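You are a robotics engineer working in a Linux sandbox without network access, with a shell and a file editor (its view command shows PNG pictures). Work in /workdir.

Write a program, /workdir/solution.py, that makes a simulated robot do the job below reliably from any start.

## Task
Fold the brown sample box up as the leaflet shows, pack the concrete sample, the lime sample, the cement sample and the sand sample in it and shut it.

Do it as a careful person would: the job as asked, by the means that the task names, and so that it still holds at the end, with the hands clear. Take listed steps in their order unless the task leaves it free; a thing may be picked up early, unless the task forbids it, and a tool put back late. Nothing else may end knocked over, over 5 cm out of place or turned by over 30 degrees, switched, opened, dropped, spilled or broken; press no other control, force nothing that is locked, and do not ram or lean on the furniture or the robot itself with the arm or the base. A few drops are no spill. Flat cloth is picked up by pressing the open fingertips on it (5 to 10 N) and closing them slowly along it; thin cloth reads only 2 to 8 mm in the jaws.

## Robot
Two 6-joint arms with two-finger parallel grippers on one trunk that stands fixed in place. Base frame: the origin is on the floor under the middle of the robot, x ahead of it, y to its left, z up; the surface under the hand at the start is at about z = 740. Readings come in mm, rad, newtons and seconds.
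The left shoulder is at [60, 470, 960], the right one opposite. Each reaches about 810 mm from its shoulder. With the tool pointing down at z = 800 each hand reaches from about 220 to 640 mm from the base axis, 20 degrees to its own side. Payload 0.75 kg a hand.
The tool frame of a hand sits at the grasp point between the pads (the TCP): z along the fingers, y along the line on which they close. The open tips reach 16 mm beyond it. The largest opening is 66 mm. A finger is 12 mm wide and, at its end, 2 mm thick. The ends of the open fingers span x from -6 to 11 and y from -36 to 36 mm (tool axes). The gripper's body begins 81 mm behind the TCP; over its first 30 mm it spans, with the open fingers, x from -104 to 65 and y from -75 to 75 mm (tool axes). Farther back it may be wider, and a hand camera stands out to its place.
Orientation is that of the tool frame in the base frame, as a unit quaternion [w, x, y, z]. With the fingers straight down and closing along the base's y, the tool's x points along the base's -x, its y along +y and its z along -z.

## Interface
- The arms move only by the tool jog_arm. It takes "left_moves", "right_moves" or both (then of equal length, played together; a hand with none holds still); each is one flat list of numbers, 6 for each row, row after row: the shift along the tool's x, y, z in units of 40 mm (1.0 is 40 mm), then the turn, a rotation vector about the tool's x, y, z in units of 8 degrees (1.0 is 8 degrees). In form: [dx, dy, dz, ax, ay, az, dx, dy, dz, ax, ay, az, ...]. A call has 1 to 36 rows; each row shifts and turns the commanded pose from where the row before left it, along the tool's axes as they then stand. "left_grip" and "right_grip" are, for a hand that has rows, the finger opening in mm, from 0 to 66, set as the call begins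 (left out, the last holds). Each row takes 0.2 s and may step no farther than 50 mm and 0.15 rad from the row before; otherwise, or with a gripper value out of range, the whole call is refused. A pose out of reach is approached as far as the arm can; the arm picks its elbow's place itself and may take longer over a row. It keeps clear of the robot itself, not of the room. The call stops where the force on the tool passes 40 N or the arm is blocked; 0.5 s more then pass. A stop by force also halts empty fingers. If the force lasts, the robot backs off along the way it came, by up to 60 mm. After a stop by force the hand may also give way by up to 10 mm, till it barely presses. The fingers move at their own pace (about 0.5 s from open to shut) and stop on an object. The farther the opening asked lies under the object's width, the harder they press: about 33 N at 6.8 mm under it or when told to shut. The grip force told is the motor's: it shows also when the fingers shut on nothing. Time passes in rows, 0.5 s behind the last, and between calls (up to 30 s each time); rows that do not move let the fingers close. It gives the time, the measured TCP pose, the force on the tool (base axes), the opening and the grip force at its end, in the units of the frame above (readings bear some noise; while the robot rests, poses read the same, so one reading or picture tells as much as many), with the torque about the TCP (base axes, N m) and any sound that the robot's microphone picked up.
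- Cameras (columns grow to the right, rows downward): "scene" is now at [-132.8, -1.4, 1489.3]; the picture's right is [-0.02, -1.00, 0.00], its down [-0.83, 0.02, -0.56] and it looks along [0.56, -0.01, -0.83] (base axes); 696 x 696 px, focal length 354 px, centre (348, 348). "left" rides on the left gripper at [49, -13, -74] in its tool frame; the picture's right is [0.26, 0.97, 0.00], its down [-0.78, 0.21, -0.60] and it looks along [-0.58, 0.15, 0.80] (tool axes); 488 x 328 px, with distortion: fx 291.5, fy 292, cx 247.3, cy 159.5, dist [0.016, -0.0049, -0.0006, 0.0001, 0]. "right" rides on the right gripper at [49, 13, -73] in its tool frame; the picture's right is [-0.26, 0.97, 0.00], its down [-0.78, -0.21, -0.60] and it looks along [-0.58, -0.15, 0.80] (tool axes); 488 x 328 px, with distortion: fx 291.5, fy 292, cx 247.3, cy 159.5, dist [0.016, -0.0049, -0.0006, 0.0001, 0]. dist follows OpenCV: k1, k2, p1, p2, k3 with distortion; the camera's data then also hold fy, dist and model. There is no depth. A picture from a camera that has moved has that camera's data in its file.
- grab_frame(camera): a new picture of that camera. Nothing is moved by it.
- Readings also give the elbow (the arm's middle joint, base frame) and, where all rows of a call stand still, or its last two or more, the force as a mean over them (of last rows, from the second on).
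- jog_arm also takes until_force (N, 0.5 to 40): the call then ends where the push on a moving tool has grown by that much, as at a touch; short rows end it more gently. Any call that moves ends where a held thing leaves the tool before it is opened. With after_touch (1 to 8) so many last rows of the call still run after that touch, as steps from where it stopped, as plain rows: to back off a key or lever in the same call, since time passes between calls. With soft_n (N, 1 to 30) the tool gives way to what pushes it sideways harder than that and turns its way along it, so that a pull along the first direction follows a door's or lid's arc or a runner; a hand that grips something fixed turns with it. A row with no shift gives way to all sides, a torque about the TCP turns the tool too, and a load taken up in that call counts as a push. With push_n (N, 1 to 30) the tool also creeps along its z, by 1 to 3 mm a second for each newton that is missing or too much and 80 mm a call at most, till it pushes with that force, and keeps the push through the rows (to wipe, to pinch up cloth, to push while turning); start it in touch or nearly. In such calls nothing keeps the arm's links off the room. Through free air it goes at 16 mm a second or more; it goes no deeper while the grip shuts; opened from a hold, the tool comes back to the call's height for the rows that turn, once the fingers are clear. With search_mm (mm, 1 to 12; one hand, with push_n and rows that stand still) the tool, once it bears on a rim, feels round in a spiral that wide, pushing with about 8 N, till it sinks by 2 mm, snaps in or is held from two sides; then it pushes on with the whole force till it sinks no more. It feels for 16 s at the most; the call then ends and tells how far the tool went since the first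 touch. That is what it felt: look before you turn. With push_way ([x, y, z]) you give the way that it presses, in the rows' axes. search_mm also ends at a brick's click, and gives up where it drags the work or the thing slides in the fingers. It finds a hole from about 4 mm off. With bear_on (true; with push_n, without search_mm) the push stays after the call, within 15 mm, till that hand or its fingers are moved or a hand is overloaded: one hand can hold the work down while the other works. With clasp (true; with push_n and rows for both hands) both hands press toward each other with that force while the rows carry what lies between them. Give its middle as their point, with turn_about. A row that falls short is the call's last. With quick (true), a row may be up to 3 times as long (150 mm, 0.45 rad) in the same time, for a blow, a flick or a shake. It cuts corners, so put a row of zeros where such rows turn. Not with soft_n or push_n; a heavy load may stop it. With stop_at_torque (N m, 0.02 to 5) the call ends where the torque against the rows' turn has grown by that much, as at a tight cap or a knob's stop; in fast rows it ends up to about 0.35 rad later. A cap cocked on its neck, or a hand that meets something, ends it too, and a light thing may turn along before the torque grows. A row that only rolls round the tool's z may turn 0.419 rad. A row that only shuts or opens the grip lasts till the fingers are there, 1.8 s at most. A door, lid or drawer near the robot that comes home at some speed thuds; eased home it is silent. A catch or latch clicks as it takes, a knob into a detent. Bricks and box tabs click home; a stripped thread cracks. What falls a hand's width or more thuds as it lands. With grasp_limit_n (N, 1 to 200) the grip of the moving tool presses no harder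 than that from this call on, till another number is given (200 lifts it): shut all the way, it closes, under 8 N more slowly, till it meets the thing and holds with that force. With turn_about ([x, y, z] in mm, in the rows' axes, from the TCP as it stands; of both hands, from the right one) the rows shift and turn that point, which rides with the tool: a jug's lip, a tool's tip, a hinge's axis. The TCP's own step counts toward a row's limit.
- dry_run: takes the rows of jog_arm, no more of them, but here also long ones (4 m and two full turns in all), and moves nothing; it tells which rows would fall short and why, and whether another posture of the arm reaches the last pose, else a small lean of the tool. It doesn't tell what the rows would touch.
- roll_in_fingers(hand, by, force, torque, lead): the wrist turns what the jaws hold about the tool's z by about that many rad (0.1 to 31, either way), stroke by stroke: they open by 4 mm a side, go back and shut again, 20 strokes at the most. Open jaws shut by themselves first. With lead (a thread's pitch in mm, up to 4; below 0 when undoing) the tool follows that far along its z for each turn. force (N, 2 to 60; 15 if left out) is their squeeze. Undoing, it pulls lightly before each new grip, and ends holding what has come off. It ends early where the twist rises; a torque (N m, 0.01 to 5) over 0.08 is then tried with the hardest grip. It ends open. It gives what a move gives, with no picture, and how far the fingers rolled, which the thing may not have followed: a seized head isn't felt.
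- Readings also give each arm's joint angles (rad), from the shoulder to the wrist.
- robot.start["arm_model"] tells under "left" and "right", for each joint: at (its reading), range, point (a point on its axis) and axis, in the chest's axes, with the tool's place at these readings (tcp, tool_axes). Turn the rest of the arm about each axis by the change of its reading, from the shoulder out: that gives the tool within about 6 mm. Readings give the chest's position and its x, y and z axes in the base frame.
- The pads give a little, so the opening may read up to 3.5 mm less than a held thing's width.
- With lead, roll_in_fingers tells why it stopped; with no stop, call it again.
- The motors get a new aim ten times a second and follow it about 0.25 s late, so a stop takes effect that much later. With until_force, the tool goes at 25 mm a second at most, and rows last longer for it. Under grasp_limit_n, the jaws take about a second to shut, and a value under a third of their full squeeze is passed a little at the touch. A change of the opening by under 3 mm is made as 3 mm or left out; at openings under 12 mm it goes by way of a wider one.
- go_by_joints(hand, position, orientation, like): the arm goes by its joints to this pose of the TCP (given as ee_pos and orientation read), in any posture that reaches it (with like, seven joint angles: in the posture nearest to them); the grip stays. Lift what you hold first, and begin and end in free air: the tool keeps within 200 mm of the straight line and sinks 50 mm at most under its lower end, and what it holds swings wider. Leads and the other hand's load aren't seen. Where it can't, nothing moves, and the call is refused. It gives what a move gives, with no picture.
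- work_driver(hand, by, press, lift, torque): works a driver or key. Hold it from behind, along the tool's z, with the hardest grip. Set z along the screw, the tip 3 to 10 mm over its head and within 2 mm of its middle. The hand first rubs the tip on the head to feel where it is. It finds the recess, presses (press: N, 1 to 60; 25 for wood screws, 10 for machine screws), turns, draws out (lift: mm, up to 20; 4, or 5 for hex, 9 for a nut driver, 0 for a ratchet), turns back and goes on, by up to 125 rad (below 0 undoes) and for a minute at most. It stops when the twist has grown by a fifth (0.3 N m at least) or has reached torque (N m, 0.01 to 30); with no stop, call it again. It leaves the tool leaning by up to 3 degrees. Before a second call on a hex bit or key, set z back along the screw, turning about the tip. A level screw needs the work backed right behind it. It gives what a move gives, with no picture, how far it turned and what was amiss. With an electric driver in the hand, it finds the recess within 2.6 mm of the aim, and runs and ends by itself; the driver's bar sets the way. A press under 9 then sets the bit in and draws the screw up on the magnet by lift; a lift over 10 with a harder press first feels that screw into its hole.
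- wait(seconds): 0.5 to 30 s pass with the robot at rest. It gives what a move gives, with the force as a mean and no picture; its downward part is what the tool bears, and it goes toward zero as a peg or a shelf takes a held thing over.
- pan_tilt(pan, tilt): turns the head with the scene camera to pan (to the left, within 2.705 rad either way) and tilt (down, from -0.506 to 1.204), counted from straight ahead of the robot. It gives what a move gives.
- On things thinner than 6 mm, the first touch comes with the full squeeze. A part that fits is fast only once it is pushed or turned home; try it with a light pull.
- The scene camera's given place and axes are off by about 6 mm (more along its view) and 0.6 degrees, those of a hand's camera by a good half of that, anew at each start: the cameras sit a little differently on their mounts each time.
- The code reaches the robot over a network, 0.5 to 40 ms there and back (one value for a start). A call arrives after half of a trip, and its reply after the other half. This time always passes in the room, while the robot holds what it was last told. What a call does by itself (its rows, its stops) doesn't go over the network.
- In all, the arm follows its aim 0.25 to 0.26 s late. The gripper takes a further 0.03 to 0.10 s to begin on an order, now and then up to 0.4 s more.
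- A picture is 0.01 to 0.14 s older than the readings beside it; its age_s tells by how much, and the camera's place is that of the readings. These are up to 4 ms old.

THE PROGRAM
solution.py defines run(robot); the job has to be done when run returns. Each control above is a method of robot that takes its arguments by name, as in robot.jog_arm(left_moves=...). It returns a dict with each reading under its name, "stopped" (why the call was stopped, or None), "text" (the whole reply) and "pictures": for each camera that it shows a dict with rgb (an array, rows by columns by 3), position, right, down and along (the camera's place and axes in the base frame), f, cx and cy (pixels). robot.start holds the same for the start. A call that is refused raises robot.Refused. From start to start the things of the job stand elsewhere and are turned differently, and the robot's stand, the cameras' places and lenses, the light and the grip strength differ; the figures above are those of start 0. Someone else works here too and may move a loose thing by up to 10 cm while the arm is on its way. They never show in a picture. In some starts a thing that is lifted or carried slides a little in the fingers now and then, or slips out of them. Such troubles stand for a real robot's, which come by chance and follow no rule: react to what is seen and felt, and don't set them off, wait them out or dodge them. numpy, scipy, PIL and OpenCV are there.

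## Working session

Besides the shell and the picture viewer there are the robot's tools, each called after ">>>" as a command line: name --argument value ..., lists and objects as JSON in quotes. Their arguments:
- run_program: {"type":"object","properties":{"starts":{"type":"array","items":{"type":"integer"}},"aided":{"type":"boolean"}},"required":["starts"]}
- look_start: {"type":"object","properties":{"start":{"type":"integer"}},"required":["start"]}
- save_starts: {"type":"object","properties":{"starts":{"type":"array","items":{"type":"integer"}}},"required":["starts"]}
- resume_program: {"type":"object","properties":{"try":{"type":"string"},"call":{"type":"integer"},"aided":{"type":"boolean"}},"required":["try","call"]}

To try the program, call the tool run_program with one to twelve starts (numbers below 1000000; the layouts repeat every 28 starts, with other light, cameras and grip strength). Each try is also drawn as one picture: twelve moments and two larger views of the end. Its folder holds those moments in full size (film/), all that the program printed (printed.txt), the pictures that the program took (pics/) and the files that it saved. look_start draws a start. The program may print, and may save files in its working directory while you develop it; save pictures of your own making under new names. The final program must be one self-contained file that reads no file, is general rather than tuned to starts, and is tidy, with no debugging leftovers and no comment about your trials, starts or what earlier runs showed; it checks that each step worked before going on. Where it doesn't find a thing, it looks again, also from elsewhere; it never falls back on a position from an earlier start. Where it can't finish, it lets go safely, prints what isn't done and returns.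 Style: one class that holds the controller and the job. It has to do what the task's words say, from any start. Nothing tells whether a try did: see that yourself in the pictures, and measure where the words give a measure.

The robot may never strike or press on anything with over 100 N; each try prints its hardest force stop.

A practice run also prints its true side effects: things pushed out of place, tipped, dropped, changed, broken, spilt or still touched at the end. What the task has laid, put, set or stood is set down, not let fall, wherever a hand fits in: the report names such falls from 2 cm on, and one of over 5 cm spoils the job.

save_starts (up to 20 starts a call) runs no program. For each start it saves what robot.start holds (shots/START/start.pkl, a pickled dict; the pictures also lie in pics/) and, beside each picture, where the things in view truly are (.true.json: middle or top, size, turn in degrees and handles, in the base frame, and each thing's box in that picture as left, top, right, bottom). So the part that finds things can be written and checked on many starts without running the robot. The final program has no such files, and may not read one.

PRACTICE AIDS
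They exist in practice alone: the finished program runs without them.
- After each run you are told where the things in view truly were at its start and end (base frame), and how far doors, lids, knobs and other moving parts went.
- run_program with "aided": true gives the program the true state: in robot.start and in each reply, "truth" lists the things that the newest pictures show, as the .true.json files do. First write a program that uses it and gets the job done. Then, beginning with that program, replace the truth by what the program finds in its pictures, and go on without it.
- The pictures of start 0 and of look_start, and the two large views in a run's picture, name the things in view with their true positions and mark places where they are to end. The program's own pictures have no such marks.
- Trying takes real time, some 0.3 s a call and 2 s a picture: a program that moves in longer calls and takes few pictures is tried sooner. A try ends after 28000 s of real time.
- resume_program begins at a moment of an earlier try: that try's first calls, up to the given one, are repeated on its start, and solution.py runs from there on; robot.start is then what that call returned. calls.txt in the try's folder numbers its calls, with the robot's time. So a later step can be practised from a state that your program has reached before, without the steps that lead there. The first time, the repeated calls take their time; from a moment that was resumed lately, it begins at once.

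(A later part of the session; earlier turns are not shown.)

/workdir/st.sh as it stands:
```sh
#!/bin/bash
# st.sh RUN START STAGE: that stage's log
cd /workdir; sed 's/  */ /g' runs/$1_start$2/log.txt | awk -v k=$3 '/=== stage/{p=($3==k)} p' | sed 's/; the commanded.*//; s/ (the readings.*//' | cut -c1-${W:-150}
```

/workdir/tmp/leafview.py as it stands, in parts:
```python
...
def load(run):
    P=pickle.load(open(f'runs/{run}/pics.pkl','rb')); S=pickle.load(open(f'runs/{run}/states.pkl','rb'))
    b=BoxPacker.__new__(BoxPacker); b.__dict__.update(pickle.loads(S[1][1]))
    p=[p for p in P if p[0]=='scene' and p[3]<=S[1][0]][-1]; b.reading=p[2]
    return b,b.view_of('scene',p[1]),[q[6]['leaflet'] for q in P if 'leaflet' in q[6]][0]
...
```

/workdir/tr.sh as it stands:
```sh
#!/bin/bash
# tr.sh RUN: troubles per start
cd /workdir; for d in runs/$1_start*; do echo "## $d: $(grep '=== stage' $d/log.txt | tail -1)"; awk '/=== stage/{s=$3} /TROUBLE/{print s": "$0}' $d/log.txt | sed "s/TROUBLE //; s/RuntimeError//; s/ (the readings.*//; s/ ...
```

>>> run_program --starts '[57,56,59,61,62,63,65,66,67,68,70,85]' --aided true

```text
start 57: the program ran to its end; ended at 1432 s after 797 calls; force stops 0; side effects: none; picture: runs/088_start57/film.png
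truly, at the start (base frame, mm): brown sample box middle [339.0, 13.0, 741.0], turned -172.0 degrees; concrete sample middle [426.0, -399.0, 754.0], turned -64.0 degrees; brown sample box inside top [339.0, 11.0, 743.0], turned -172.0 degrees; lime sample middle [482.0, 200.0, 756.0], turned 79.0 degrees; cement sample middle [499.0, -310.0, 756.0], turned 121.0 degrees; sand sample middle [489.0, 318.0, 756.0], turned -123.0 degrees; brown sample box lid flap middle [376.0, -249.0, 741.0], turned to 0.0 degrees (shut 90.0, open 0.0); brown sample box front wall middle [326.0, 105.0, 741.0], turned to -0.0 degrees (shut 90.0, open 0.0); brown sample box wall top middle [322.0, 130.0, 741.0], turned to -0.0 degrees (shut 90.0, open 0.0); brown sample box inner wall middle [319.0, 154.0, 741.0], turned to 0.0 degrees (shut 90.0, open 0.0); brown sample box lid middle [364.0, -167.0, 741.0], turned to 0.0 degrees (shut 90.0, open 0.0); brown sample box left lid wing middle [467.0, -155.0, 741.0], turned to 0.0 degrees (shut 90.0, open 0.0); brown sample box left front ear middle [437.0, 123.0, 741.0], turned to -0.0 degrees (shut 90.0, open 0.0); brown sample box right front ear middle [214.0, 92.0, 741.0], turned to -0.0 degrees (shut 90.0, open 0.0); brown sample box left side middle [451.0, 29.0, 741.0], turned to 0.0 degrees (shut 90.0, open 0.0); brown sample box right side middle [227.0, -3.0, 741.0], turned to 0.0 degrees (shut 90.0, open 0.0)
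truly, at the end (base frame, mm): brown sample box inside top [383.0, 8.0, 743.0], turned -179.0 degrees; sand sample middle [415.0, 36.0, 759.0], turned 164.0 degrees
truly, parts that move: brown sample box lid flap turns from 90 (shut) to 0 (open) degrees: 0 at the start, 0 to 124.8 on the way, 84 at the end; brown sample box front wall turns from 90 (shut) to 0 (open) degrees: -0 at the start, -0 to 91.5 on the way, 89.3 at the end; brown sample box wall top turns from 90 (shut) to 0 (open) degrees: -0 at the start, -0 to 101.5 on the way, 93.1 at the end; brown sample box inner wall turns from 90 (shut) to 0 (open) degrees: 0 at the start, -1.5 to 107.8 on the way, 85.9 at the end; brown sample box lid turns from 90 (shut) to 0 (open) degrees: 0 at the start, -0.4 to 95.6 on the way, 94.8 at the end; brown sample box left lid wing turns from 90 (shut) to 0 (open) degrees: 0 at the start, 0 to 172 on the way, 98.7 at the end; brown sample box left front ear turns from 90 (shut) to 0 (open) degrees: -0 at the start, -18.7 to 150.1 on the way, 89.5 at the end; brown sample box right front ear turns from 90 (shut) to 0 (open) degrees: -0 at the start, -18 to 150.2 on the way, 89.5 at the end

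start 56: the program ran to its end; ended at 1390 s after 765 calls; force stops 0; side effects: none; picture: runs/088_start56/film.png
truly, at the start (base frame, mm): brown sample box middle [390.0, -81.0, 741.0], turned -6.0 degrees; concrete sample middle [363.0, -314.0, 754.0], turned 24.0 degrees; brown sample box inside top [390.0, -79.0, 743.0], turned -6.0 degrees; lime sample middle [431.0, 248.0, 756.0], turned 72.0 degrees; cement sample middle [579.0, -413.0, 756.0], turned -174.0 degrees; sand sample middle [308.0, 219.0, 756.0], turned -118.0 degrees; brown sample box inner wall middle [375.0, -223.0, 741.0], turned to 0.0 degrees (shut 90.0, open 0.0); brown sample box wall top middle [378.0, -198.0, 741.0], turned to -0.0 degrees (shut 90.0, open 0.0); brown sample box front wall middle [380.0, -173.0, 741.0], turned to -0.0 degrees (shut 90.0, open 0.0); brown sample box right front ear middle [493.0, -187.0, 741.0], turned to -0.0 degrees (shut 90.0, open 0.0); brown sample box left lid wing middle [305.0, 113.0, 741.0], turned to 0.0 degrees (shut 90.0, open 0.0); brown sample box lid middle [407.0, 100.0, 741.0], turned to 0.0 degrees (shut 90.0, open 0.0); brown sample box left back ear middle [286.0, 23.0, 741.0], turned to 0.0 degrees (shut 90.0, open 0.0); brown sample box back wall middle [399.0, 12.0, 741.0], turned to -0.0 degrees (shut 90.0, open 0.0); brown sample box lid flap middle [416.0, 183.0, 741.0], turned to 0.0 degrees (shut 90.0, open 0.0); brown sample box right side middle [502.0, -92.0, 741.0], turned to 0.0 degrees (shut 90.0, open 0.0)
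truly, at the end (base frame, mm): brown sample box middle [397.0, -11.0, 741.0], turned 0.0 degrees; brown sample box inside top [397.0, -10.0, 743.0], turned 0.0 degrees
truly, parts that move: brown sample box inner wall turns from 90 (shut) to 0 (open) degrees: 0 at the start, -1.5 to 109.9 on the way, 88.8 at the end; brown sample box wall top turns from 90 (shut) to 0 (open) degrees: -0 at the start, -0 to 98.6 on the way, 90.2 at the end; brown sample box front wall turns from 90 (shut) to 0 (open) degrees: -0 at the start, -0.1 to 91.5 on the way, 89.3 at the end; brown sample box right front ear turns from 90 (shut) to 0 (open) degrees: -0 at the start, -18.2 to 146.8 on the way, 89.5 at the end; brown sample box left lid wing turns from 90 (shut) to 0 (open) degrees: 0 at the start, 0 to 172 on the way, 99.4 at the end; brown sample box lid turns from 90 (shut) to 0 (open) degrees: 0 at the start, -0.4 to 94.3 on the way, 94.3 at the end; brown sample box left back ear turns from 90 (shut) to 0 (open) degrees: 0 at the start, -12.2 to 158.6 on the way, 89.3 at the end; brown sample box back wall turns from 90 (shut) to 0 (open) degrees: -0 at the start, -0.8 to 90.7 on the way, 87.2 at the end

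start 59: the program ran to its end; ended at 1826 s after 1054 calls; force stops 2, the hardest at 54 N; side effects: none; picture: runs/088_start59/film.png
truly, at the start (base frame, mm): brown sample box middle [410.0, 126.0, 741.0], turned -149.0 degrees; concrete sample middle [289.0, -191.0, 754.0], turned 178.0 degrees; brown sample box inside top [411.0, 124.0, 743.0], turned -149.0 degrees; lime sample middle [366.0, 386.0, 756.0], turned 123.0 degrees; cement sample middle [435.0, -221.0, 756.0], turned 62.0 degrees; sand sample middle [559.0, 485.0, 756.0], turned -28.0 degrees; brown sample box left front ear middle [457.0, 266.0, 741.0], turned to -0.0 degrees (shut 90.0, open 0.0); brown sample box inner wall middle [336.0, 248.0, 741.0], turned to 0.0 degrees (shut 90.0, open 0.0); brown sample box wall top middle [348.0, 227.0, 741.0], turned to -0.0 degrees (shut 90.0, open 0.0); brown sample box front wall middle [361.0, 205.0, 741.0], turned to -0.0 degrees (shut 90.0, open 0.0); brown sample box left side middle [507.0, 185.0, 741.0], turned to 0.0 degrees (shut 90.0, open 0.0); brown sample box right back ear middle [362.0, -12.0, 741.0], turned to 0.0 degrees (shut 90.0, open 0.0); brown sample box right side middle [313.0, 67.0, 741.0], turned to 0.0 degrees (shut 90.0, open 0.0); brown sample box right lid wing middle [418.0, -85.0, 741.0], turned to 0.0 degrees (shut 90.0, open 0.0); brown sample box right front ear middle [264.0, 148.0, 741.0], turned to -0.0 degrees (shut 90.0, open 0.0); brown sample box back wall middle [459.0, 46.0, 741.0], turned to -0.0 degrees (shut 90.0, open 0.0)
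truly, at the end (base frame, mm): brown sample box middle [396.0, 62.0, 741.0], turned 178.0 degrees; concrete sample middle [357.0, 53.0, 757.0], turned 157.0 degrees; brown sample box inside top [396.0, 60.0, 743.0], turned 178.0 degrees; lime sample middle [361.0, 99.0, 759.0], turned 45.0 degrees; cement sample middle [434.0, 44.0, 759.0], turned 133.0 degrees; sand sample middle [433.0, 93.0, 759.0], turned -121.0 degrees; brown sample box wall top middle [398.0, 131.0, 785.0], turned to 89.5 degrees (shut 90.0, open 0.0); brown sample box inner wall middle [398.0, 127.0, 763.0], turned to 89.5 degrees (shut 90.0, open 0.0)
truly, parts that move: brown sample box left front ear turns from 90 (shut) to 0 (open) degrees: -0 at the start, -11.7 to 151.7 on the way, 89.5 at the end; brown sample box inner wall turns from 90 (shut) to 0 (open) degrees: 0 at the start, -1.5 to 109.4 on the way, 89.5 at the end; brown sample box wall top turns from 90 (shut) to 0 (open) degrees: -0 at the start, -0.1 to 95.5 on the way, 89.5 at the end; brown sample box front wall turns from 90 (shut) to 0 (open) degrees: -0 at the start, -0.2 to 91.9 on the way, 89.3 at the end; brown sample box left side turns from 90 (shut) to 0 (open) degrees: 0 at the start, 0 to 139.9 on the way, 89 at the end; brown sample box right back ear turns from 90 (shut) to 0 (open) degrees: 0 at the start, -14.5 to 163.7 on the way, 161.3 at the end; brown sample box right side turns from 90 (shut) to 0 (open) degrees: 0 at the start, 0 to 141.3 on the way, 89.8 at the end; brown sample box right lid wing turns from 90 (shut) to 0 (open) degrees: 0 at the start, 0 to 172 on the way, 100.3 at the end

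start 61: the program ran to its end; ended at 272 s after 188 calls; force stops 0; side effects: concrete sample was let fall 3 cm into its place; picture: runs/088_start61/film.png
truly, at the start (base frame, mm): brown sample box middle [423.0, 128.0, 741.0], turned -33.0 degrees; concrete sample middle [335.0, -249.0, 754.0], turned 118.0 degrees; brown sample box inside top [424.0, 129.0, 743.0], turned -33.0 degrees; lime sample middle [375.0, 376.0, 756.0], turned 17.0 degrees; cement sample middle [535.0, -201.0, 756.0], turned 91.0 degrees; sand sample middle [521.0, 430.0, 756.0], turned 110.0 degrees; brown sample box left back ear middle [378.0, 267.0, 741.0], turned to 0.0 degrees (shut 90.0, open 0.0); brown sample box left side middle [328.0, 189.0, 741.0], turned to 0.0 degrees (shut 90.0, open 0.0); brown sample box left lid wing middle [436.0, 338.0, 741.0], turned to 0.0 degrees (shut 90.0, open 0.0); brown sample box back wall middle [474.0, 206.0, 741.0], turned to -0.0 degrees (shut 90.0, open 0.0); brown sample box inner wall middle [345.0, 8.0, 741.0], turned to 0.0 degrees (shut 90.0, open 0.0); brown sample box lid middle [521.0, 280.0, 741.0], turned to 0.0 degrees (shut 90.0, open 0.0); brown sample box wall top middle [359.0, 29.0, 741.0], turned to -0.0 degrees (shut 90.0, open 0.0); brown sample box front wall middle [372.0, 50.0, 741.0], turned to -0.0 degrees (shut 90.0, open 0.0); brown sample box left front ear middle [276.0, 109.0, 741.0], turned to -0.0 degrees (shut 90.0, open 0.0); brown sample box lid flap middle [567.0, 350.0, 741.0], turned to 0.0 degrees (shut 90.0, open 0.0)
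truly, at the end (base frame, mm): brown sample box middle [423.0, 128.0, 741.0], turned -33.0 degrees; concrete sample middle [306.0, -337.0, 754.0], turned 9.0 degrees; brown sample box inside top [424.0, 129.0, 743.0], turned -33.0 degrees; lime sample middle [366.0, 422.0, 756.0], turned 17.0 degrees; cement sample middle [535.0, -201.0, 756.0], turned 91.0 degrees; sand sample middle [546.0, 465.0, 756.0], turned 65.0 degrees; brown sample box inner wall middle [345.0, 8.0, 741.0], turned to 0.0 degrees (shut 90.0, open 0.0); brown sample box wall top middle [359.0, 29.0, 741.0], turned to -0.0 degrees (shut 90.0, open 0.0); brown sample box front wall middle [372.0, 50.0, 741.0], turned to -0.0 degrees (shut 90.0, open 0.0); brown sample box right side middle [518.0, 66.0, 741.0], turned to 0.0 degrees (shut 90.0, open 0.0); brown sample box left lid wing middle [436.0, 338.0, 741.0], turned to 0.0 degrees (shut 90.0, open 0.0); brown sample box left front ear middle [276.0, 109.0, 741.0], turned to -0.0 degrees (shut 90.0, open 0.0); brown sample box left back ear middle [378.0, 267.0, 741.0], turned to 0.0 degrees (shut 90.0, open 0.0); brown sample box right back ear middle [568.0, 144.0, 741.0], turned to 0.0 degrees (shut 90.0, open 0.0); brown sample box left side middle [328.0, 189.0, 741.0], turned to 0.0 degrees (shut 90.0, open 0.0); brown sample box back wall middle [474.0, 206.0, 741.0], turned to -0.0 degrees (shut 90.0, open 0.0)
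truly, parts that move: brown sample box left back ear turns from 90 (shut) to 0 (open) degrees: 0 at the start, 0 to 0 on the way, 0 at the end; brown sample box left side turns from 90 (shut) to 0 (open) degrees: 0 at the start, 0 to 0 on the way, 0 at the end; brown sample box left lid wing turns from 90 (shut) to 0 (open) degrees: 0 at the start, 0 to 0 on the way, 0 at the end; brown sample box back wall turns from 90 (shut) to 0 (open) degrees: -0 at the start, -0 to -0 on the way, -0 at the end; brown sample box inner wall turns from 90 (shut) to 0 (open) degrees: 0 at the start, 0 to 0 on the way, 0 at the end; brown sample box lid turns from 90 (shut) to 0 (open) degrees: 0 at the start, 0 to 0 on the way, 0 at the end; brown sample box wall top turns from 90 (shut) to 0 (open) degrees: -0 at the start, -0 to -0 on the way, -0 at the end; brown sample box front wall turns from 90 (shut) to 0 (open) degrees: -0 at the start, -0 to -0 on the way, -0 at the end

start 62: the program ran to its end; ended at 1549 s after 868 calls; force stops 0; side effects: none; picture: runs/088_start62/film.png
truly, at the start (base frame, mm): brown sample box middle [363.0, -75.0, 741.0], turned 172.0 degrees; concrete sample middle [312.0, -466.0, 754.0], turned 45.0 degrees; brown sample box inside top [362.0, -76.0, 743.0], turned 172.0 degrees; lime sample middle [289.0, 154.0, 756.0], turned 85.0 degrees; cement sample middle [613.0, -212.0, 756.0], turned 24.0 degrees; sand sample middle [378.0, 198.0, 756.0], turned 100.0 degrees; brown sample box inner wall middle [382.0, 67.0, 741.0], turned to 0.0 degrees (shut 90.0, open 0.0); brown sample box wall top middle [379.0, 42.0, 741.0], turned to -0.0 degrees (shut 90.0, open 0.0); brown sample box front wall middle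 [375.0, 18.0, 741.0], turned to -0.0 degrees (shut 90.0, open 0.0); brown sample box right front ear middle [264.0, 35.0, 741.0], turned to -0.0 degrees (shut 90.0, open 0.0); brown sample box left lid wing middle [440.0, -271.0, 741.0], turned to 0.0 degrees (shut 90.0, open 0.0); brown sample box lid middle [338.0, -254.0, 741.0], turned to 0.0 degrees (shut 90.0, open 0.0); brown sample box left back ear middle [462.0, -182.0, 741.0], turned to 0.0 degrees (shut 90.0, open 0.0); brown sample box left front ear middle [487.0, 4.0, 741.0], turned to -0.0 degrees (shut 90.0, open 0.0); brown sample box back wall middle [350.0, -167.0, 741.0], turned to -0.0 degrees (shut 90.0, open 0.0); brown sample box right side middle [250.0, -59.0, 741.0], turned to 0.0 degrees (shut 90.0, open 0.0)
truly, at the end (base frame, mm): brown sample box inside top [398.0, 15.0, 743.0], turned -179.0 degrees; sand sample middle [431.0, 43.0, 759.0], turned -1.0 degrees
truly, parts that move: brown sample box inner wall turns from 90 (shut) to 0 (open) degrees: 0 at the start, -1.5 to 109.9 on the way, 88.6 at the end; brown sample box wall top turns from 90 (shut) to 0 (open) degrees: -0 at the start, -0.1 to 97.7 on the way, 90.4 at the end; brown sample box front wall turns from 90 (shut) to 0 (open) degrees: -0 at the start, -0.1 to 92.2 on the way, 89.3 at the end; brown sample box right front ear turns from 90 (shut) to 0 (open) degrees: -0 at the start, -7.3 to 144.9 on the way, 89.5 at the end; brown sample box left lid wing turns from 90 (shut) to 0 (open) degrees: 0 at the start, 0 to 171.8 on the way, 98 at the end; brown sample box lid turns from 90 (shut) to 0 (open) degrees: 0 at the start, -0.4 to 95.6 on the way, 95.5 at the end; brown sample box left back ear turns from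 90 (shut) to 0 (open) degrees: 0 at the start, -11.4 to 159.8 on the way, 90.6 at the end; brown sample box left front ear turns from 90 (shut) to 0 (open) degrees: -0 at the start, -11.4 to 149.8 on the way, 89.5 at the end

start 63: the program ran to its end; ended at 1634 s after 945 calls; force stops 0; side effects: none; picture: runs/088_start63/film.png
truly, at the start (base frame, mm): brown sample box middle [355.0, 76.0, 741.0], turned 167.0 degrees; concrete sample middle [539.0, -294.0, 754.0], turned -37.0 degrees; brown sample box inside top [354.0, 74.0, 743.0], turned 167.0 degrees; lime sample middle [311.0, 394.0, 756.0], turned 93.0 degrees; cement sample middle [340.0, -278.0, 756.0], turned 48.0 degrees; sand sample middle [409.0, 290.0, 756.0], turned -110.0 degrees; brown sample box lid middle [314.0, -100.0, 741.0], turned to 0.0 degrees (shut 90.0, open 0.0); brown sample box wall top middle [382.0, 191.0, 741.0], turned to -0.0 degrees (shut 90.0, open 0.0); brown sample box inner wall middle [387.0, 215.0, 741.0], turned to 0.0 degrees (shut 90.0, open 0.0); brown sample box front wall middle [376.0, 167.0, 741.0], turned to -0.0 degrees (shut 90.0, open 0.0); brown sample box left lid wing middle [413.0, -127.0, 741.0], turned to 0.0 degrees (shut 90.0, open 0.0); brown sample box lid flap middle [295.0, -182.0, 741.0], turned to 0.0 degrees (shut 90.0, open 0.0); brown sample box back wall middle [334.0, -15.0, 741.0], turned to -0.0 degrees (shut 90.0, open 0.0); brown sample box right front ear middle [266.0, 195.0, 741.0], turned to -0.0 degrees (shut 90.0, open 0.0); brown sample box left back ear middle [444.0, -40.0, 741.0], turned to 0.0 degrees (shut 90.0, open 0.0); brown sample box right lid wing middle [212.0, -80.0, 741.0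], turned to 0.0 degrees (shut 90.0, open 0.0)
truly, at the end (base frame, mm): brown sample box inside top [390.0, 6.0, 743.0], turned -179.0 degrees; sand sample middle [428.0, 29.0, 759.0], turned -167.0 degrees
truly, parts that move: brown sample box lid turns from 90 (shut) to 0 (open) degrees: 0 at the start, -0.5 to 95.6 on the way, 95.4 at the end; brown sample box wall top turns from 90 (shut) to 0 (open) degrees: -0 at the start, -0 to 99.2 on the way, 89.9 at the end; brown sample box inner wall turns from 90 (shut) to 0 (open) degrees: 0 at the start, -1.5 to 109.9 on the way, 89.2 at the end; brown sample box front wall turns from 90 (shut) to 0 (open) degrees: -0 at the start, -0.1 to 93 on the way, 89.3 at the end; brown sample box left lid wing turns from 90 (shut) to 0 (open) degrees: 0 at the start, 0 to 172 on the way, 98.3 at the end; brown sample box lid flap turns from 90 (shut) to 0 (open) degrees: 0 at the start, 0 to 118.9 on the way, 83.9 at the end; brown sample box back wall turns from 90 (shut) to 0 (open) degrees: -0 at the start, -0.7 to 90.6 on the way, 87.3 at the end; brown sample box right front ear turns from 90 (shut) to 0 (open) degrees: -0 at the start, -10.9 to 149.9 on the way, 89.5 at the end

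start 65: the program ran to its end; ended at 1484 s after 808 calls; force stops 0; side effects: none; picture: runs/088_start65/film.png
truly, at the start (base frame, mm): brown sample box middle [432.0, 173.0, 741.0], turned -8.0 degrees; concrete sample middle [396.0, -290.0, 754.0], turned 147.0 degrees; brown sample box inside top [432.0, 175.0, 743.0], turned -8.0 degrees; lime sample middle [328.0, 555.0, 756.0], turned -99.0 degrees; cement sample middle [358.0, -118.0, 756.0], turned 172.0 degrees; sand sample middle [333.0, 440.0, 756.0], turned -50.0 degrees; brown sample box inner wall middle [413.0, 31.0, 741.0], turned to 0.0 degrees (shut 90.0, open 0.0); brown sample box left back ear middle [332.0, 279.0, 741.0], turned to 0.0 degrees (shut 90.0, open 0.0); brown sample box wall top middle [416.0, 56.0, 741.0], turned to -0.0 degrees (shut 90.0, open 0.0); brown sample box left lid wing middle [354.0, 369.0, 741.0], turned to 0.0 degrees (shut 90.0, open 0.0); brown sample box front wall middle [419.0, 80.0, 741.0], turned to -0.0 degrees (shut 90.0, open 0.0); brown sample box left front ear middle [307.0, 93.0, 741.0], turned to -0.0 degrees (shut 90.0, open 0.0); brown sample box back wall middle [444.0, 265.0, 741.0], turned to -0.0 degrees (shut 90.0, open 0.0); brown sample box lid middle [455.0, 353.0, 741.0], turned to 0.0 degrees (shut 90.0, open 0.0); brown sample box left side middle [319.0, 188.0, 741.0], turned to 0.0 degrees (shut 90.0, open 0.0); brown sample box lid flap middle [466.0, 435.0, 741.0], turned to 0.0 degrees (shut 90.0, open 0.0)
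truly, at the end (base frame, mm): brown sample box middle [393.0, -24.0, 741.0], turned -3.0 degrees; brown sample box inside top [393.0, -23.0, 743.0], turned -3.0 degrees
truly, parts that move: brown sample box inner wall turns from 90 (shut) to 0 (open) degrees: 0 at the start, -1.6 to 109.1 on the way, 87.8 at the end; brown sample box left back ear turns from 90 (shut) to 0 (open) degrees: 0 at the start, -17.4 to 163.2 on the way, 89.2 at the end; brown sample box wall top turns from 90 (shut) to 0 (open) degrees: -0 at the start, -0 to 98.5 on the way, 91.2 at the end; brown sample box left lid wing turns from 90 (shut) to 0 (open) degrees: 0 at the start, 0 to 172 on the way, 99.2 at the end; brown sample box front wall turns from 90 (shut) to 0 (open) degrees: -0 at the start, -0.1 to 90.9 on the way, 89.3 at the end; brown sample box left front ear turns from 90 (shut) to 0 (open) degrees: -0 at the start, -17.4 to 145.6 on the way, 89.6 at the end; brown sample box back wall turns from 90 (shut) to 0 (open) degrees: -0 at the start, -1.3 to 90.6 on the way, 87.3 at the end; brown sample box lid turns from 90 (shut) to 0 (open) degrees: 0 at the start, -0.5 to 95.6 on the way, 95.4 at the end

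start 66: the program ran to its end; ended at 1438 s after 789 calls; force stops 0; side effects: none; picture: runs/088_start66/film.png
truly, at the start (base frame, mm): brown sample box middle [484.0, 172.0, 741.0], turned -180.0 degrees; concrete sample middle [530.0, -211.0, 754.0], turned 83.0 degrees; brown sample box inside top [484.0, 170.0, 743.0], turned -180.0 degrees; lime sample middle [412.0, 432.0, 756.0], turned 112.0 degrees; cement sample middle [611.0, -128.0, 756.0], turned 55.0 degrees; sand sample middle [585.0, 422.0, 756.0], turned -130.0 degrees; brown sample box inner wall middle [483.0, 314.0, 741.0], turned to 0.0 degrees (shut 90.0, open 0.0); brown sample box wall top middle [483.0, 290.0, 741.0], turned to -0.0 degrees (shut 90.0, open 0.0); brown sample box right front ear middle [370.0, 266.0, 741.0], turned to -0.0 degrees (shut 90.0, open 0.0); brown sample box front wall middle [483.0, 265.0, 741.0], turned to -0.0 degrees (shut 90.0, open 0.0); brown sample box left front ear middle [596.0, 268.0, 741.0], turned to -0.0 degrees (shut 90.0, open 0.0); brown sample box right side middle [371.0, 171.0, 741.0], turned to 0.0 degrees (shut 90.0, open 0.0); brown sample box left side middle [597.0, 173.0, 741.0], turned to 0.0 degrees (shut 90.0, open 0.0); brown sample box right back ear middle [372.0, 78.0, 741.0], turned to 0.0 degrees (shut 90.0, open 0.0); brown sample box back wall middle [484.0, 79.0, 741.0], turned to -0.0 degrees (shut 90.0, open 0.0); brown sample box left back ear middle [597.0, 80.0, 741.0], turned to 0.0 degrees (shut 90.0, open 0.0)
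truly, at the end (base frame, mm): brown sample box inside top [395.0, 13.0, 743.0], turned -179.0 degrees; sand sample middle [433.0, 41.0, 759.0], turned 141.0 degrees
truly, parts that move: brown sample box inner wall turns from 90 (shut) to 0 (open) degrees: 0 at the start, -1.5 to 109.5 on the way, 89.7 at the end; brown sample box wall top turns from 90 (shut) to 0 (open) degrees: -0 at the start, -0.1 to 101 on the way, 89.3 at the end; brown sample box right front ear turns from 90 (shut) to 0 (open) degrees: -0 at the start, -19.3 to 150.4 on the way, 89.5 at the end; brown sample box front wall turns from 90 (shut) to 0 (open) degrees: -0 at the start, -0.1 to 91.2 on the way, 89.3 at the end; brown sample box left front ear turns from 90 (shut) to 0 (open) degrees: -0 at the start, -21.3 to 150.6 on the way, 89.5 at the end; brown sample box right side turns from 90 (shut) to 0 (open) degrees: 0 at the start, 0 to 142.8 on the way, 89.7 at the end; brown sample box left side turns from 90 (shut) to 0 (open) degrees: 0 at the start, 0 to 143.5 on the way, 89.7 at the end; brown sample box right back ear turns from 90 (shut) to 0 (open) degrees: 0 at the start, -19.3 to 160.4 on the way, 91.4 at the end

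start 67: the program ran to its end; ended at 1322 s after 722 calls; force stops 0; side effects: none; picture: runs/088_start67/film.png
truly, at the start (base frame, mm): brown sample box middle [394.0, 95.0, 741.0], turned 167.0 degrees; concrete sample middle [322.0, -376.0, 754.0], turned -167.0 degrees; brown sample box inside top [394.0, 94.0, 743.0], turned 167.0 degrees; lime sample middle [371.0, 324.0, 756.0], turned -96.0 degrees; cement sample middle [420.0, -233.0, 756.0], turned -8.0 degrees; sand sample middle [346.0, 477.0, 756.0], turned 179.0 degrees; brown sample box right lid wing middle [253.0, -61.0, 741.0], turned to 0.0 degrees (shut 90.0, open 0.0); brown sample box lid middle [354.0, -81.0, 741.0], turned to 0.0 degrees (shut 90.0, open 0.0); brown sample box right back ear middle [264.0, 30.0, 741.0], turned to 0.0 degrees (shut 90.0, open 0.0); brown sample box lid flap middle [335.0, -163.0, 741.0], turned to 0.0 degrees (shut 90.0, open 0.0); brown sample box back wall middle [373.0, 4.0, 741.0], turned to -0.0 degrees (shut 90.0, open 0.0); brown sample box left lid wing middle [454.0, -107.0, 741.0], turned to 0.0 degrees (shut 90.0, open 0.0); brown sample box right side middle [284.0, 121.0, 741.0], turned to 0.0 degrees (shut 90.0, open 0.0); brown sample box left back ear middle [484.0, -20.0, 741.0], turned to 0.0 degrees (shut 90.0, open 0.0); brown sample box right front ear middle [306.0, 214.0, 741.0], turned to -0.0 degrees (shut 90.0, open 0.0); brown sample box wall top middle [421.0, 210.0, 741.0], turned to -0.0 degrees (shut 90.0, open 0.0)
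truly, at the end (base frame, mm): brown sample box inside top [396.0, 9.0, 743.0], turned -179.0 degrees; sand sample middle [434.0, 38.0, 759.0], turned 85.0 degrees
truly, parts that move: brown sample box right lid wing turns from 90 (shut) to 0 (open) degrees: 0 at the start, 0 to 172 on the way, 99.5 at the end; brown sample box lid turns from 90 (shut) to 0 (open) degrees: 0 at the start, -0.4 to 95.6 on the way, 95.3 at the end; brown sample box right back ear turns from 90 (shut) to 0 (open) degrees: 0 at the start, -14 to 157.3 on the way, 89.5 at the end; brown sample box lid flap turns from 90 (shut) to 0 (open) degrees: 0 at the start, 0 to 116.5 on the way, 84 at the end; brown sample box back wall turns from 90 (shut) to 0 (open) degrees: -0 at the start, -0.4 to 90.6 on the way, 87.3 at the end; brown sample box left lid wing turns from 90 (shut) to 0 (open) degrees: 0 at the start, 0 to 168.3 on the way, 98.2 at the end; brown sample box right side turns from 90 (shut) to 0 (open) degrees: 0 at the start, 0 to 141.1 on the way, 89.7 at the end; brown sample box left back ear turns from 90 (shut) to 0 (open) degrees: 0 at the start, -14.6 to 157.8 on the way, 89.9 at the end

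start 68: the program ran to its end; ended at 1376 s after 752 calls; force stops 0; side effects: none; picture: runs/088_start68/film.png
truly, at the start (base frame, mm): brown sample box middle [408.0, -104.0, 741.0], turned 178.0 degrees; concrete sample middle [473.0, -511.0, 754.0], turned 153.0 degrees; brown sample box inside top [408.0, -106.0, 743.0], turned 178.0 degrees; lime sample middle [469.0, 197.0, 756.0], turned 67.0 degrees; cement sample middle [297.0, -450.0, 756.0], turned -178.0 degrees; sand sample middle [478.0, 325.0, 756.0], turned 80.0 degrees; brown sample box right front ear middle [298.0, -5.0, 741.0], turned to -0.0 degrees (shut 90.0, open 0.0); brown sample box inner wall middle [412.0, 39.0, 741.0], turned to 0.0 degrees (shut 90.0, open 0.0); brown sample box wall top middle [412.0, 14.0, 741.0], turned to -0.0 degrees (shut 90.0, open 0.0); brown sample box front wall middle [411.0, -11.0, 741.0], turned to -0.0 degrees (shut 90.0, open 0.0); brown sample box right side middle [295.0, -101.0, 741.0], turned to 0.0 degrees (shut 90.0, open 0.0); brown sample box left front ear middle [524.0, -12.0, 741.0], turned to -0.0 degrees (shut 90.0, open 0.0); brown sample box right back ear middle [293.0, -193.0, 741.0], turned to 0.0 degrees (shut 90.0, open 0.0); brown sample box right lid wing middle [300.0, -285.0, 741.0], turned to 0.0 degrees (shut 90.0, open 0.0); brown sample box back wall middle [405.0, -197.0, 741.0], turned to -0.0 degrees (shut 90.0, open 0.0); brown sample box lid middle [403.0, -285.0, 741.0], turned to 0.0 degrees (shut 90.0, open 0.0)
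truly, at the end (base frame, mm): brown sample box inside top [397.0, 14.0, 743.0], turned 180.0 degrees; sand sample middle [432.0, 46.0, 759.0], turned 8.0 degrees
truly, parts that move: brown sample box right front ear turns from 90 (shut) to 0 (open) degrees: -0 at the start, -16.7 to 150 on the way, 89.5 at the end; brown sample box inner wall turns from 90 (shut) to 0 (open) degrees: 0 at the start, -1.5 to 109.5 on the way, 86.9 at the end; brown sample box wall top turns from 90 (shut) to 0 (open) degrees: -0 at the start, -0 to 99 on the way, 92.1 at the end; brown sample box front wall turns from 90 (shut) to 0 (open) degrees: -0 at the start, -0.1 to 91.3 on the way, 89.3 at the end; brown sample box right side turns from 90 (shut) to 0 (open) degrees: 0 at the start, 0 to 141.8 on the way, 90.2 at the end; brown sample box left front ear turns from 90 (shut) to 0 (open) degrees: -0 at the start, -27.5 to 147.8 on the way, 89.5 at the end; brown sample box right back ear turns from 90 (shut) to 0 (open) degrees: 0 at the start, -16.7 to 160.5 on the way, 86.9 at the end; brown sample box right lid wing turns from 90 (shut) to 0 (open) degrees: 0 at the start, 0 to 172 on the way, 98.6 at the end

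start 70: the program ran to its end; ended at 1410 s after 761 calls; force stops 0; side effects: none; picture: runs/088_start70/film.png
truly, at the start (base frame, mm): brown sample box middle [445.0, -70.0, 741.0], turned 14.0 degrees; concrete sample middle [350.0, -514.0, 754.0], turned -167.0 degrees; brown sample box inside top [445.0, -68.0, 743.0], turned 14.0 degrees; lime sample middle [336.0, 358.0, 756.0], turned 9.0 degrees; cement sample middle [480.0, -326.0, 756.0], turned -1.0 degrees; sand sample middle [596.0, 219.0, 756.0], turned 125.0 degrees; brown sample box left lid wing middle [301.0, 85.0, 741.0], turned to 0.0 degrees (shut 90.0, open 0.0); brown sample box left front ear middle [358.0, -189.0, 741.0], turned to -0.0 degrees (shut 90.0, open 0.0); brown sample box left back ear middle [313.0, -7.0, 741.0], turned to 0.0 degrees (shut 90.0, open 0.0); brown sample box lid middle [402.0, 106.0, 741.0], turned to 0.0 degrees (shut 90.0, open 0.0); brown sample box back wall middle [423.0, 21.0, 741.0], turned to -0.0 degrees (shut 90.0, open 0.0); brown sample box left side middle [335.0, -97.0, 741.0], turned to 0.0 degrees (shut 90.0, open 0.0); brown sample box inner wall middle [479.0, -208.0, 741.0], turned to 0.0 degrees (shut 90.0, open 0.0); brown sample box wall top middle [473.0, -185.0, 741.0], turned to -0.0 degrees (shut 90.0, open 0.0); brown sample box front wall middle [467.0, -160.0, 741.0], turned to -0.0 degrees (shut 90.0, open 0.0); brown sample box lid flap middle [382.0, 187.0, 741.0], turned to 0.0 degrees (shut 90.0, open 0.0)
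truly, at the end (base frame, mm): brown sample box middle [400.0, -15.0, 741.0], turned 0.0 degrees; brown sample box inside top [400.0, -14.0, 743.0], turned 0.0 degrees
truly, parts that move: brown sample box left lid wing turns from 90 (shut) to 0 (open) degrees: 0 at the start, 0 to 172 on the way, 99.7 at the end; brown sample box left front ear turns from 90 (shut) to 0 (open) degrees: -0 at the start, -23.4 to 147.5 on the way, 89.5 at the end; brown sample box left back ear turns from 90 (shut) to 0 (open) degrees: 0 at the start, -23.4 to 159.8 on the way, 89.1 at the end; brown sample box lid turns from 90 (shut) to 0 (open) degrees: 0 at the start, -0.4 to 95.4 on the way, 94.7 at the end; brown sample box back wall turns from 90 (shut) to 0 (open) degrees: -0 at the start, -0.2 to 90.6 on the way, 87.3 at the end; brown sample box left side turns from 90 (shut) to 0 (open) degrees: 0 at the start, 0 to 144.3 on the way, 90.5 at the end; brown sample box inner wall turns from 90 (shut) to 0 (open) degrees: 0 at the start, -1.6 to 108.5 on the way, 87.2 at the end; brown sample box wall top turns from 90 (shut) to 0 (open) degrees: -0 at the start, -0 to 101.7 on the way, 91.9 at the end

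start 85: the program ran to its end; ended at 1465 s after 811 calls; force stops 0; side effects: none; picture: runs/088_start85/film.png
truly, at the start (base frame, mm): brown sample box middle [339.0, 13.0, 741.0], turned -172.0 degrees; concrete sample middle [426.0, -399.0, 754.0], turned -64.0 degrees; brown sample box inside top [339.0, 11.0, 743.0], turned -172.0 degrees; lime sample middle [482.0, 200.0, 756.0], turned 79.0 degrees; cement sample middle [499.0, -310.0, 756.0], turned 121.0 degrees; sand sample middle [489.0, 318.0, 756.0], turned -123.0 degrees; brown sample box lid flap middle [376.0, -249.0, 741.0], turned to 0.0 degrees (shut 90.0, open 0.0); brown sample box lid middle [364.0, -166.0, 741.0], turned to 0.0 degrees (shut 90.0, open 0.0); brown sample box inner wall middle [319.0, 154.0, 741.0], turned to 0.0 degrees (shut 90.0, open 0.0); brown sample box wall top middle [322.0, 130.0, 741.0], turned to -0.0 degrees (shut 90.0, open 0.0); brown sample box left front ear middle [437.0, 123.0, 741.0], turned to -0.0 degrees (shut 90.0, open 0.0); brown sample box front wall middle [326.0, 105.0, 741.0], turned to -0.0 degrees (shut 90.0, open 0.0); brown sample box right lid wing middle [262.0, -184.0, 741.0], turned to 0.0 degrees (shut 90.0, open 0.0); brown sample box left lid wing middle [467.0, -155.0, 741.0], turned to 0.0 degrees (shut 90.0, open 0.0); brown sample box back wall middle [352.0, -79.0, 741.0], turned to -0.0 degrees (shut 90.0, open 0.0); brown sample box right back ear middle [240.0, -94.0, 741.0], turned to 0.0 degrees (shut 90.0, open 0.0)
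truly, at the end (base frame, mm): brown sample box inside top [380.0, 9.0, 743.0], turned -180.0 degrees; sand sample middle [418.0, 37.0, 759.0], turned 146.0 degrees
truly, parts that move: brown sample box lid flap turns from 90 (shut) to 0 (open) degrees: 0 at the start, 0 to 120 on the way, 84 at the end; brown sample box lid turns from 90 (shut) to 0 (open) degrees: 0 at the start, -0.4 to 95.6 on the way, 95.1 at the end; brown sample box inner wall turns from 90 (shut) to 0 (open) degrees: 0 at the start, -1.6 to 110.2 on the way, 86.9 at the end; brown sample box wall top turns from 90 (shut) to 0 (open) degrees: -0 at the start, -0 to 100.6 on the way, 92.1 at the end; brown sample box left front ear turns from 90 (shut) to 0 (open) degrees: -0 at the start, -24.8 to 147.5 on the way, 89.5 at the end; brown sample box front wall turns from 90 (shut) to 0 (open) degrees: -0 at the start, -0.1 to 91.5 on the way, 89.3 at the end; brown sample box right lid wing turns from 90 (shut) to 0 (open) degrees: 0 at the start, 0 to 172 on the way, 98 at the end; brown sample box left lid wing turns from 90 (shut) to 0 (open) degrees: 0 at the start, 0 to 172 on the way, 98 at the end
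```

```bash
cd /workdir; ./tr.sh 088; W=190 ./st.sh 088 61 1 | head -80
```

```text
## runs/088_start56: === stage 12 after call 765
## runs/088_start57: === stage 12 after call 797
## runs/088_start59: === stage 12 after call 1054
1: carry<set_aside<clear_space<bring_box<fold_side ('stopped in row 1 (right hand): the held thing left the tool
3: fold_ear<fold_ears<<lambda> ('stopped in row 8 (left hand): the force on the tool passed its limit at 40 N
9: raise_back_wall ('the back wall has not come up')
10: carry<pack ('stopped in row 8 (right hand): the force on the tool passed its limit at 54 N
11: shut ('the lid has not stayed shut')
11: shut ('the lid has not stayed shut')
## runs/088_start61: === stage 1 after call 60
1: carry<set_aside<clear_space<bring_box<fold_side ('stopped in row 16 (right hand): the held thing left the tool
1: reach_for<carry<set_aside<clear_space<bring_box<fold_side ('the cement sample is no longer where it was')
1: reach_for<carry<set_aside<clear_space<bring_box<fold_side ('the cement sample is no longer where it was')
## runs/088_start62: === stage 12 after call 868
7: check_fold<fold_wing ('the card has sprung back too far')
7: check_fold<fold_wing ('the card has sprung back too far')
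## runs/088_start63: === stage 12 after call 945
5: confirm_box<come_down<click_front<fold_front ('the box has moved')
5: confirm_box<come_down<click_front<fold_front ('the box has moved')
## runs/088_start65: === stage 12 after call 808
## runs/088_start66: === stage 12 after call 789
10: carry<pack ('stopped in row 7 (right hand): the held thing left the tool
## runs/088_start67: === stage 12 after call 722
## runs/088_start68: === stage 12 after call 752
## runs/088_start70: === stage 12 after call 761
## runs/088_start85: === stage 12 after call 811
=== stage 1 after call 60
track ['scene'] 1.00 [421.7 131.4 -32.5] box(423,128,-33.0,t0) 
[106] reach_for l(-85,280,66)e(3,-3,-3) 
[109] carry l(-83,303,23)e(-1,-2,4) 
[111] carry l(-82,304,22)e(-1,-1,3)w46 
[112] carry l(-84,303,62)e(-2,-2,0)w46 
[115] carry l(-81,345,59)e(0,-5,-3)w46 
[118] carry l(-83,349,35)e(-1,-1,2)w46 
[120] carry l(-82,348,21)e(-1,-2,2)w46F(-4,-2,10) 
[122] carry l(-81,347,18)e(0,-3,-1)w56F(0,1,3) 
[123] carry l(-81,347,76)e(1,-2,-4)w56 
[128] reach_for l(-203,173,69)e(-2,-2,0) 
[132] carry l(-176,181,17)e(1,0,-2) 
[134] carry l(-176,181,16)e(1,0,-3)w45 
[135] carry l(-174,181,60)e(2,1,-2)w45 
[136] carry l(-209,214,60)e(0,-1,-2)w45 
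[139] carry l(-207,213,35)e(2,-2,2)w45 
[142] carry l(-209,215,19)e(0,0,0)w45F(1,0,3) 
[143] carry l(-209,215,18)e(-1,0,-1)w55F(1,0,2) 
[144] carry l(-208,217,82)e(1,2,2)w55 
[152] reach_for r(153,-379,68)e(-1,1,-1) 
[156] carry r(132,-362,22)e(1,2,3) 
[159] carry r(132,-362,20)e(0,1,1)w39 
[160] carry r(131,-364,62)e(0,-1,0)w39 
[165] carry r(166,-458,71)e(0,0,0)w0 stopped in row 16 (right hand): the held thing left the tool
TROUBLE carry < set_aside < clear_space < bring_box < fold_side RuntimeError('stopped in row 16 (right hand): the held thing left the tool
[166] let_go r(165,-460,60)e(1,0,0)w0 
[167] let_go r(167,-460,74)e(2,0,0)w0 
[168] let_go r(166,-461,80)e(1,-1,0)w0 
[170] let_go r(166,-463,130)e(1,-2,0)w0 
track ['scene'] 1.00 [421.7 131.5 -32.5] 
track ['scene', 'right'] 1.06 [422.1 131.1 -32.4] 
track ['scene', 'right'] 1.03 [422. 131.3 -32.4] ('side', -1)=-2 
track ['scene'] 1.00 [422. 131.4 -32.5] 
track ['scene'] 1.00 [422.1 131.5 -32.4] 
[214] reach_for r(-64,-114,120)e(-329,125,51) 
TROUBLE reach_for < carry < set_aside < clear_space < bring_box < fold_side RuntimeError('the cement sample is no longer where it was')
track ['scene'] 1.03 [421.2 131. -32.5] 
track ['scene', 'right'] 1.02 [421.7 131.9 -32.2] 
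track ['scene', 'right'] 1.03 [421.3 131.9 -32.2] ('side', -1)=5 
track ['scene'] 1.03 [421.2 131.1 -32.4] 
track ['scene'] 1.02 [421.2 131.1 -32.4] 
[268] reach_for r(180,-183,347)e(-85,56,278) 
TROUBLE reach_for < carry < set_aside < clear_space < bring_box < fold_side RuntimeError('the cement sample is no longer where it was')
GAVE UP the cement sample is no longer where it was
```

```bash
cd /workdir && sed -n '105,190p' runs/088_start61/calls.txt | awk '{printf "%s:%s:%s ", $1,$2,substr($4,1,4)}'; echo; python3 - <<'E'
import pickle,numpy as np
P=pickle.load(open('runs/088_start61/pics.pkl','rb'))
for p in P:
    if p[3]>100: print(p[0],p[3],round(p[2]['clock']),np.round(p[2]['right_ee_pos']),np.round(p[2]['right_joint angles'],2),np.round(p[2]['right_orientation'],2))
E
```

```text
105:160.1:jog_ 106:164.9:jog_ 107:166.0:jog_ 108:167.1:jog_ 109:168.3:jog_ 110:169.8:jog_ 111:172.4:jog_ 112:173.1:go_b 113:173.9:go_b 114:173.9:grab 115:181.9:jog_ 116:184.7:jog_ 117:185.7:wait 118:185.7:grab 119:186.7:jog_ 120:187.4:jog_ 121:187.4:grab 122:187.5:grab 123:189.2:jog_ 124:190.2:wait 125:190.3:grab 126:193.2:jog_ 127:194.2:wait 128:194.2:grab 129:196.9:jog_ 130:197.9:wait 131:197.9:grab 132:201.9:jog_ 133:203.4:jog_ 134:204.5:wait 135:204.5:grab 136:206.3:jog_ 137:207.3:wait 138:207.3:grab 139:208.7:jog_ 140:209.7:wait 141:209.7:grab 142:211.7:jog_ 143:213.0:jog_ 144:213.9:jog_ 145:214.8:jog_ 146:217.6:jog_ 147:217.6:grab 148:220.3:jog_ 149:221.1:jog_ 150:221.1:grab 151:224.1:jog_ 152:224.9:jog_ 153:225.9:wait 154:225.9:grab 155:226.8:jog_ 156:229.8:jog_ 157:229.8:grab 158:229.9:grab 159:231.6:jog_ 160:232.6:wait 161:232.6:grab 162:235.4:jog_ 163:236.4:wait 164:236.4:grab 165:238.9:jog_ 166:240.0:wait 167:240.0:grab 168:243.9:jog_ 169:245.5:jog_ 170:246.5:wait 171:246.5:grab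 172:249.3:jog_ 173:250.3:wait 174:250.3:grab 175:252.9:jog_ 176:253.9:wait 177:253.9:grab 178:258.1:jog_ 179:259.6:jog_ 180:260.7:wait 181:260.7:grab 182:262.3:jog_ 183:266.6:jog_ 184:267.5:jog_ 185:270.2:jog_ 186:271.0:jog_ 187:271.0:grab 188:272.4:jog_ 
right 102 154 [ 344. -275.  818.] [ 0.62  0.27  0.    2.1  -0.04  0.78 -1.51] [ 0.01  0.88 -0.48  0.01]
scene 114 174 [ 304. -509.  989.] [-0.13 -0.33  0.    2.15 -0.04  1.34 -0.22] [-0.01 -0.05  1.   -0.02]
right 118 186 [259.  17. 878.] [ 1.31  0.55  0.    2.15 -2.73  0.97 -0.52] [-0.2   0.61  0.47  0.61]
scene 121 187 [259.  16. 878.] [ 1.31  0.55  0.    2.15 -2.73  0.97 -0.52] [-0.2   0.61  0.47  0.61]
scene 122 187 [259.  16. 878.] [ 1.31  0.55  0.    2.15 -2.73  0.97 -0.52] [-0.2   0.61  0.47  0.61]
left 125 190 [260.  16. 877.] [ 1.31  0.55  0.    2.15 -2.73  0.97 -0.52] [-0.2   0.61  0.47  0.61]
left 128 194 [259.  16. 877.] [ 1.31  0.55  0.    2.15 -2.73  0.97 -0.52] [-0.2   0.61  0.47  0.61]
left 131 198 [260.  15. 876.] [ 1.31  0.55  0.    2.15 -2.73  0.97 -0.52] [-0.19  0.61  0.47  0.61]
right 135 204 [330.  11. 884.] [ 1.11  0.53  0.    2.07 -2.94  0.81 -0.6 ] [-0.14  0.59  0.52  0.6 ]
right 138 207 [353. -14. 864.] [ 1.02  0.6   0.    2.1  -3.06  0.93 -0.6 ] [-0.12  0.56  0.53  0.62]
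right 141 210 [358. -18. 863.] [ 1.01  0.6   0.    2.1  -3.06  0.93 -0.62] [-0.11  0.56  0.54  0.62]
right 147 218 [ 232. -209. 1300.] [ 1.32 -0.67  0.    2.36 -2.44  0.89 -1.53] [-0.    0.38  0.31  0.87]
scene 150 221 [ 198.  131. 1236.] [ 1.66  0.86  0.    0.22 -1.37  1.36 -2.52] [0.02 0.68 0.28 0.68]
right 154 226 [ 209.  130. 1156.] [ 1.48  0.32  0.    1.25 -0.94  0.64 -3.06] [0.   0.48 0.67 0.57]
scene 157 230 [ 196.  128. 1238.] [ 1.66  0.74  0.    0.46 -1.4   1.32 -2.35] [-0.    0.68  0.27  0.68]
scene 158 230 [ 196.  128. 1238.] [ 1.66  0.74  0.    0.46 -1.4   1.32 -2.35] [-0.    0.68  0.27  0.68]
left 161 233 [ 196.  128. 1239.] [ 1.66  0.74  0.    0.46 -1.4   1.33 -2.35] [-0.    0.68  0.27  0.68]
left 164 236 [ 196.  128. 1239.] [ 1.66  0.74  0.    0.45 -1.4   1.33 -2.35] [-0.    0.68  0.27  0.68]
left 167 240 [ 196.  128. 1239.] [ 1.66  0.74  0.    0.45 -1.4   1.33 -2.35] [-0.    0.68  0.27  0.68]
right 171 246 [ 255.   95. 1256.] [ 1.55  0.54  0.    0.74 -1.37  1.22 -2.46] [0.06 0.66 0.33 0.68]
right 174 250 [ 306.  -46. 1172.] [ 1.4   0.01  0.    1.8  -1.63  1.01 -2.12] [0.13 0.62 0.4  0.66]
right 177 254 [ 360. -156. 1285.] [ 1.13 -0.3   0.    1.73 -1.29  0.78 -3.06] [0.26 0.52 0.52 0.62]
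left 181 261 [ 192.  139. 1230.] [ 1.67  0.85  0.    0.28 -1.4   1.34 -2.4 ] [-0.01  0.68  0.26  0.69]
right 187 271 [ 392. -209. 1067.] [ 1.01  0.62  0.    1.88 -2.09  2.19 -0.34] [ 0.05  0.33 -0.19  0.92]
```

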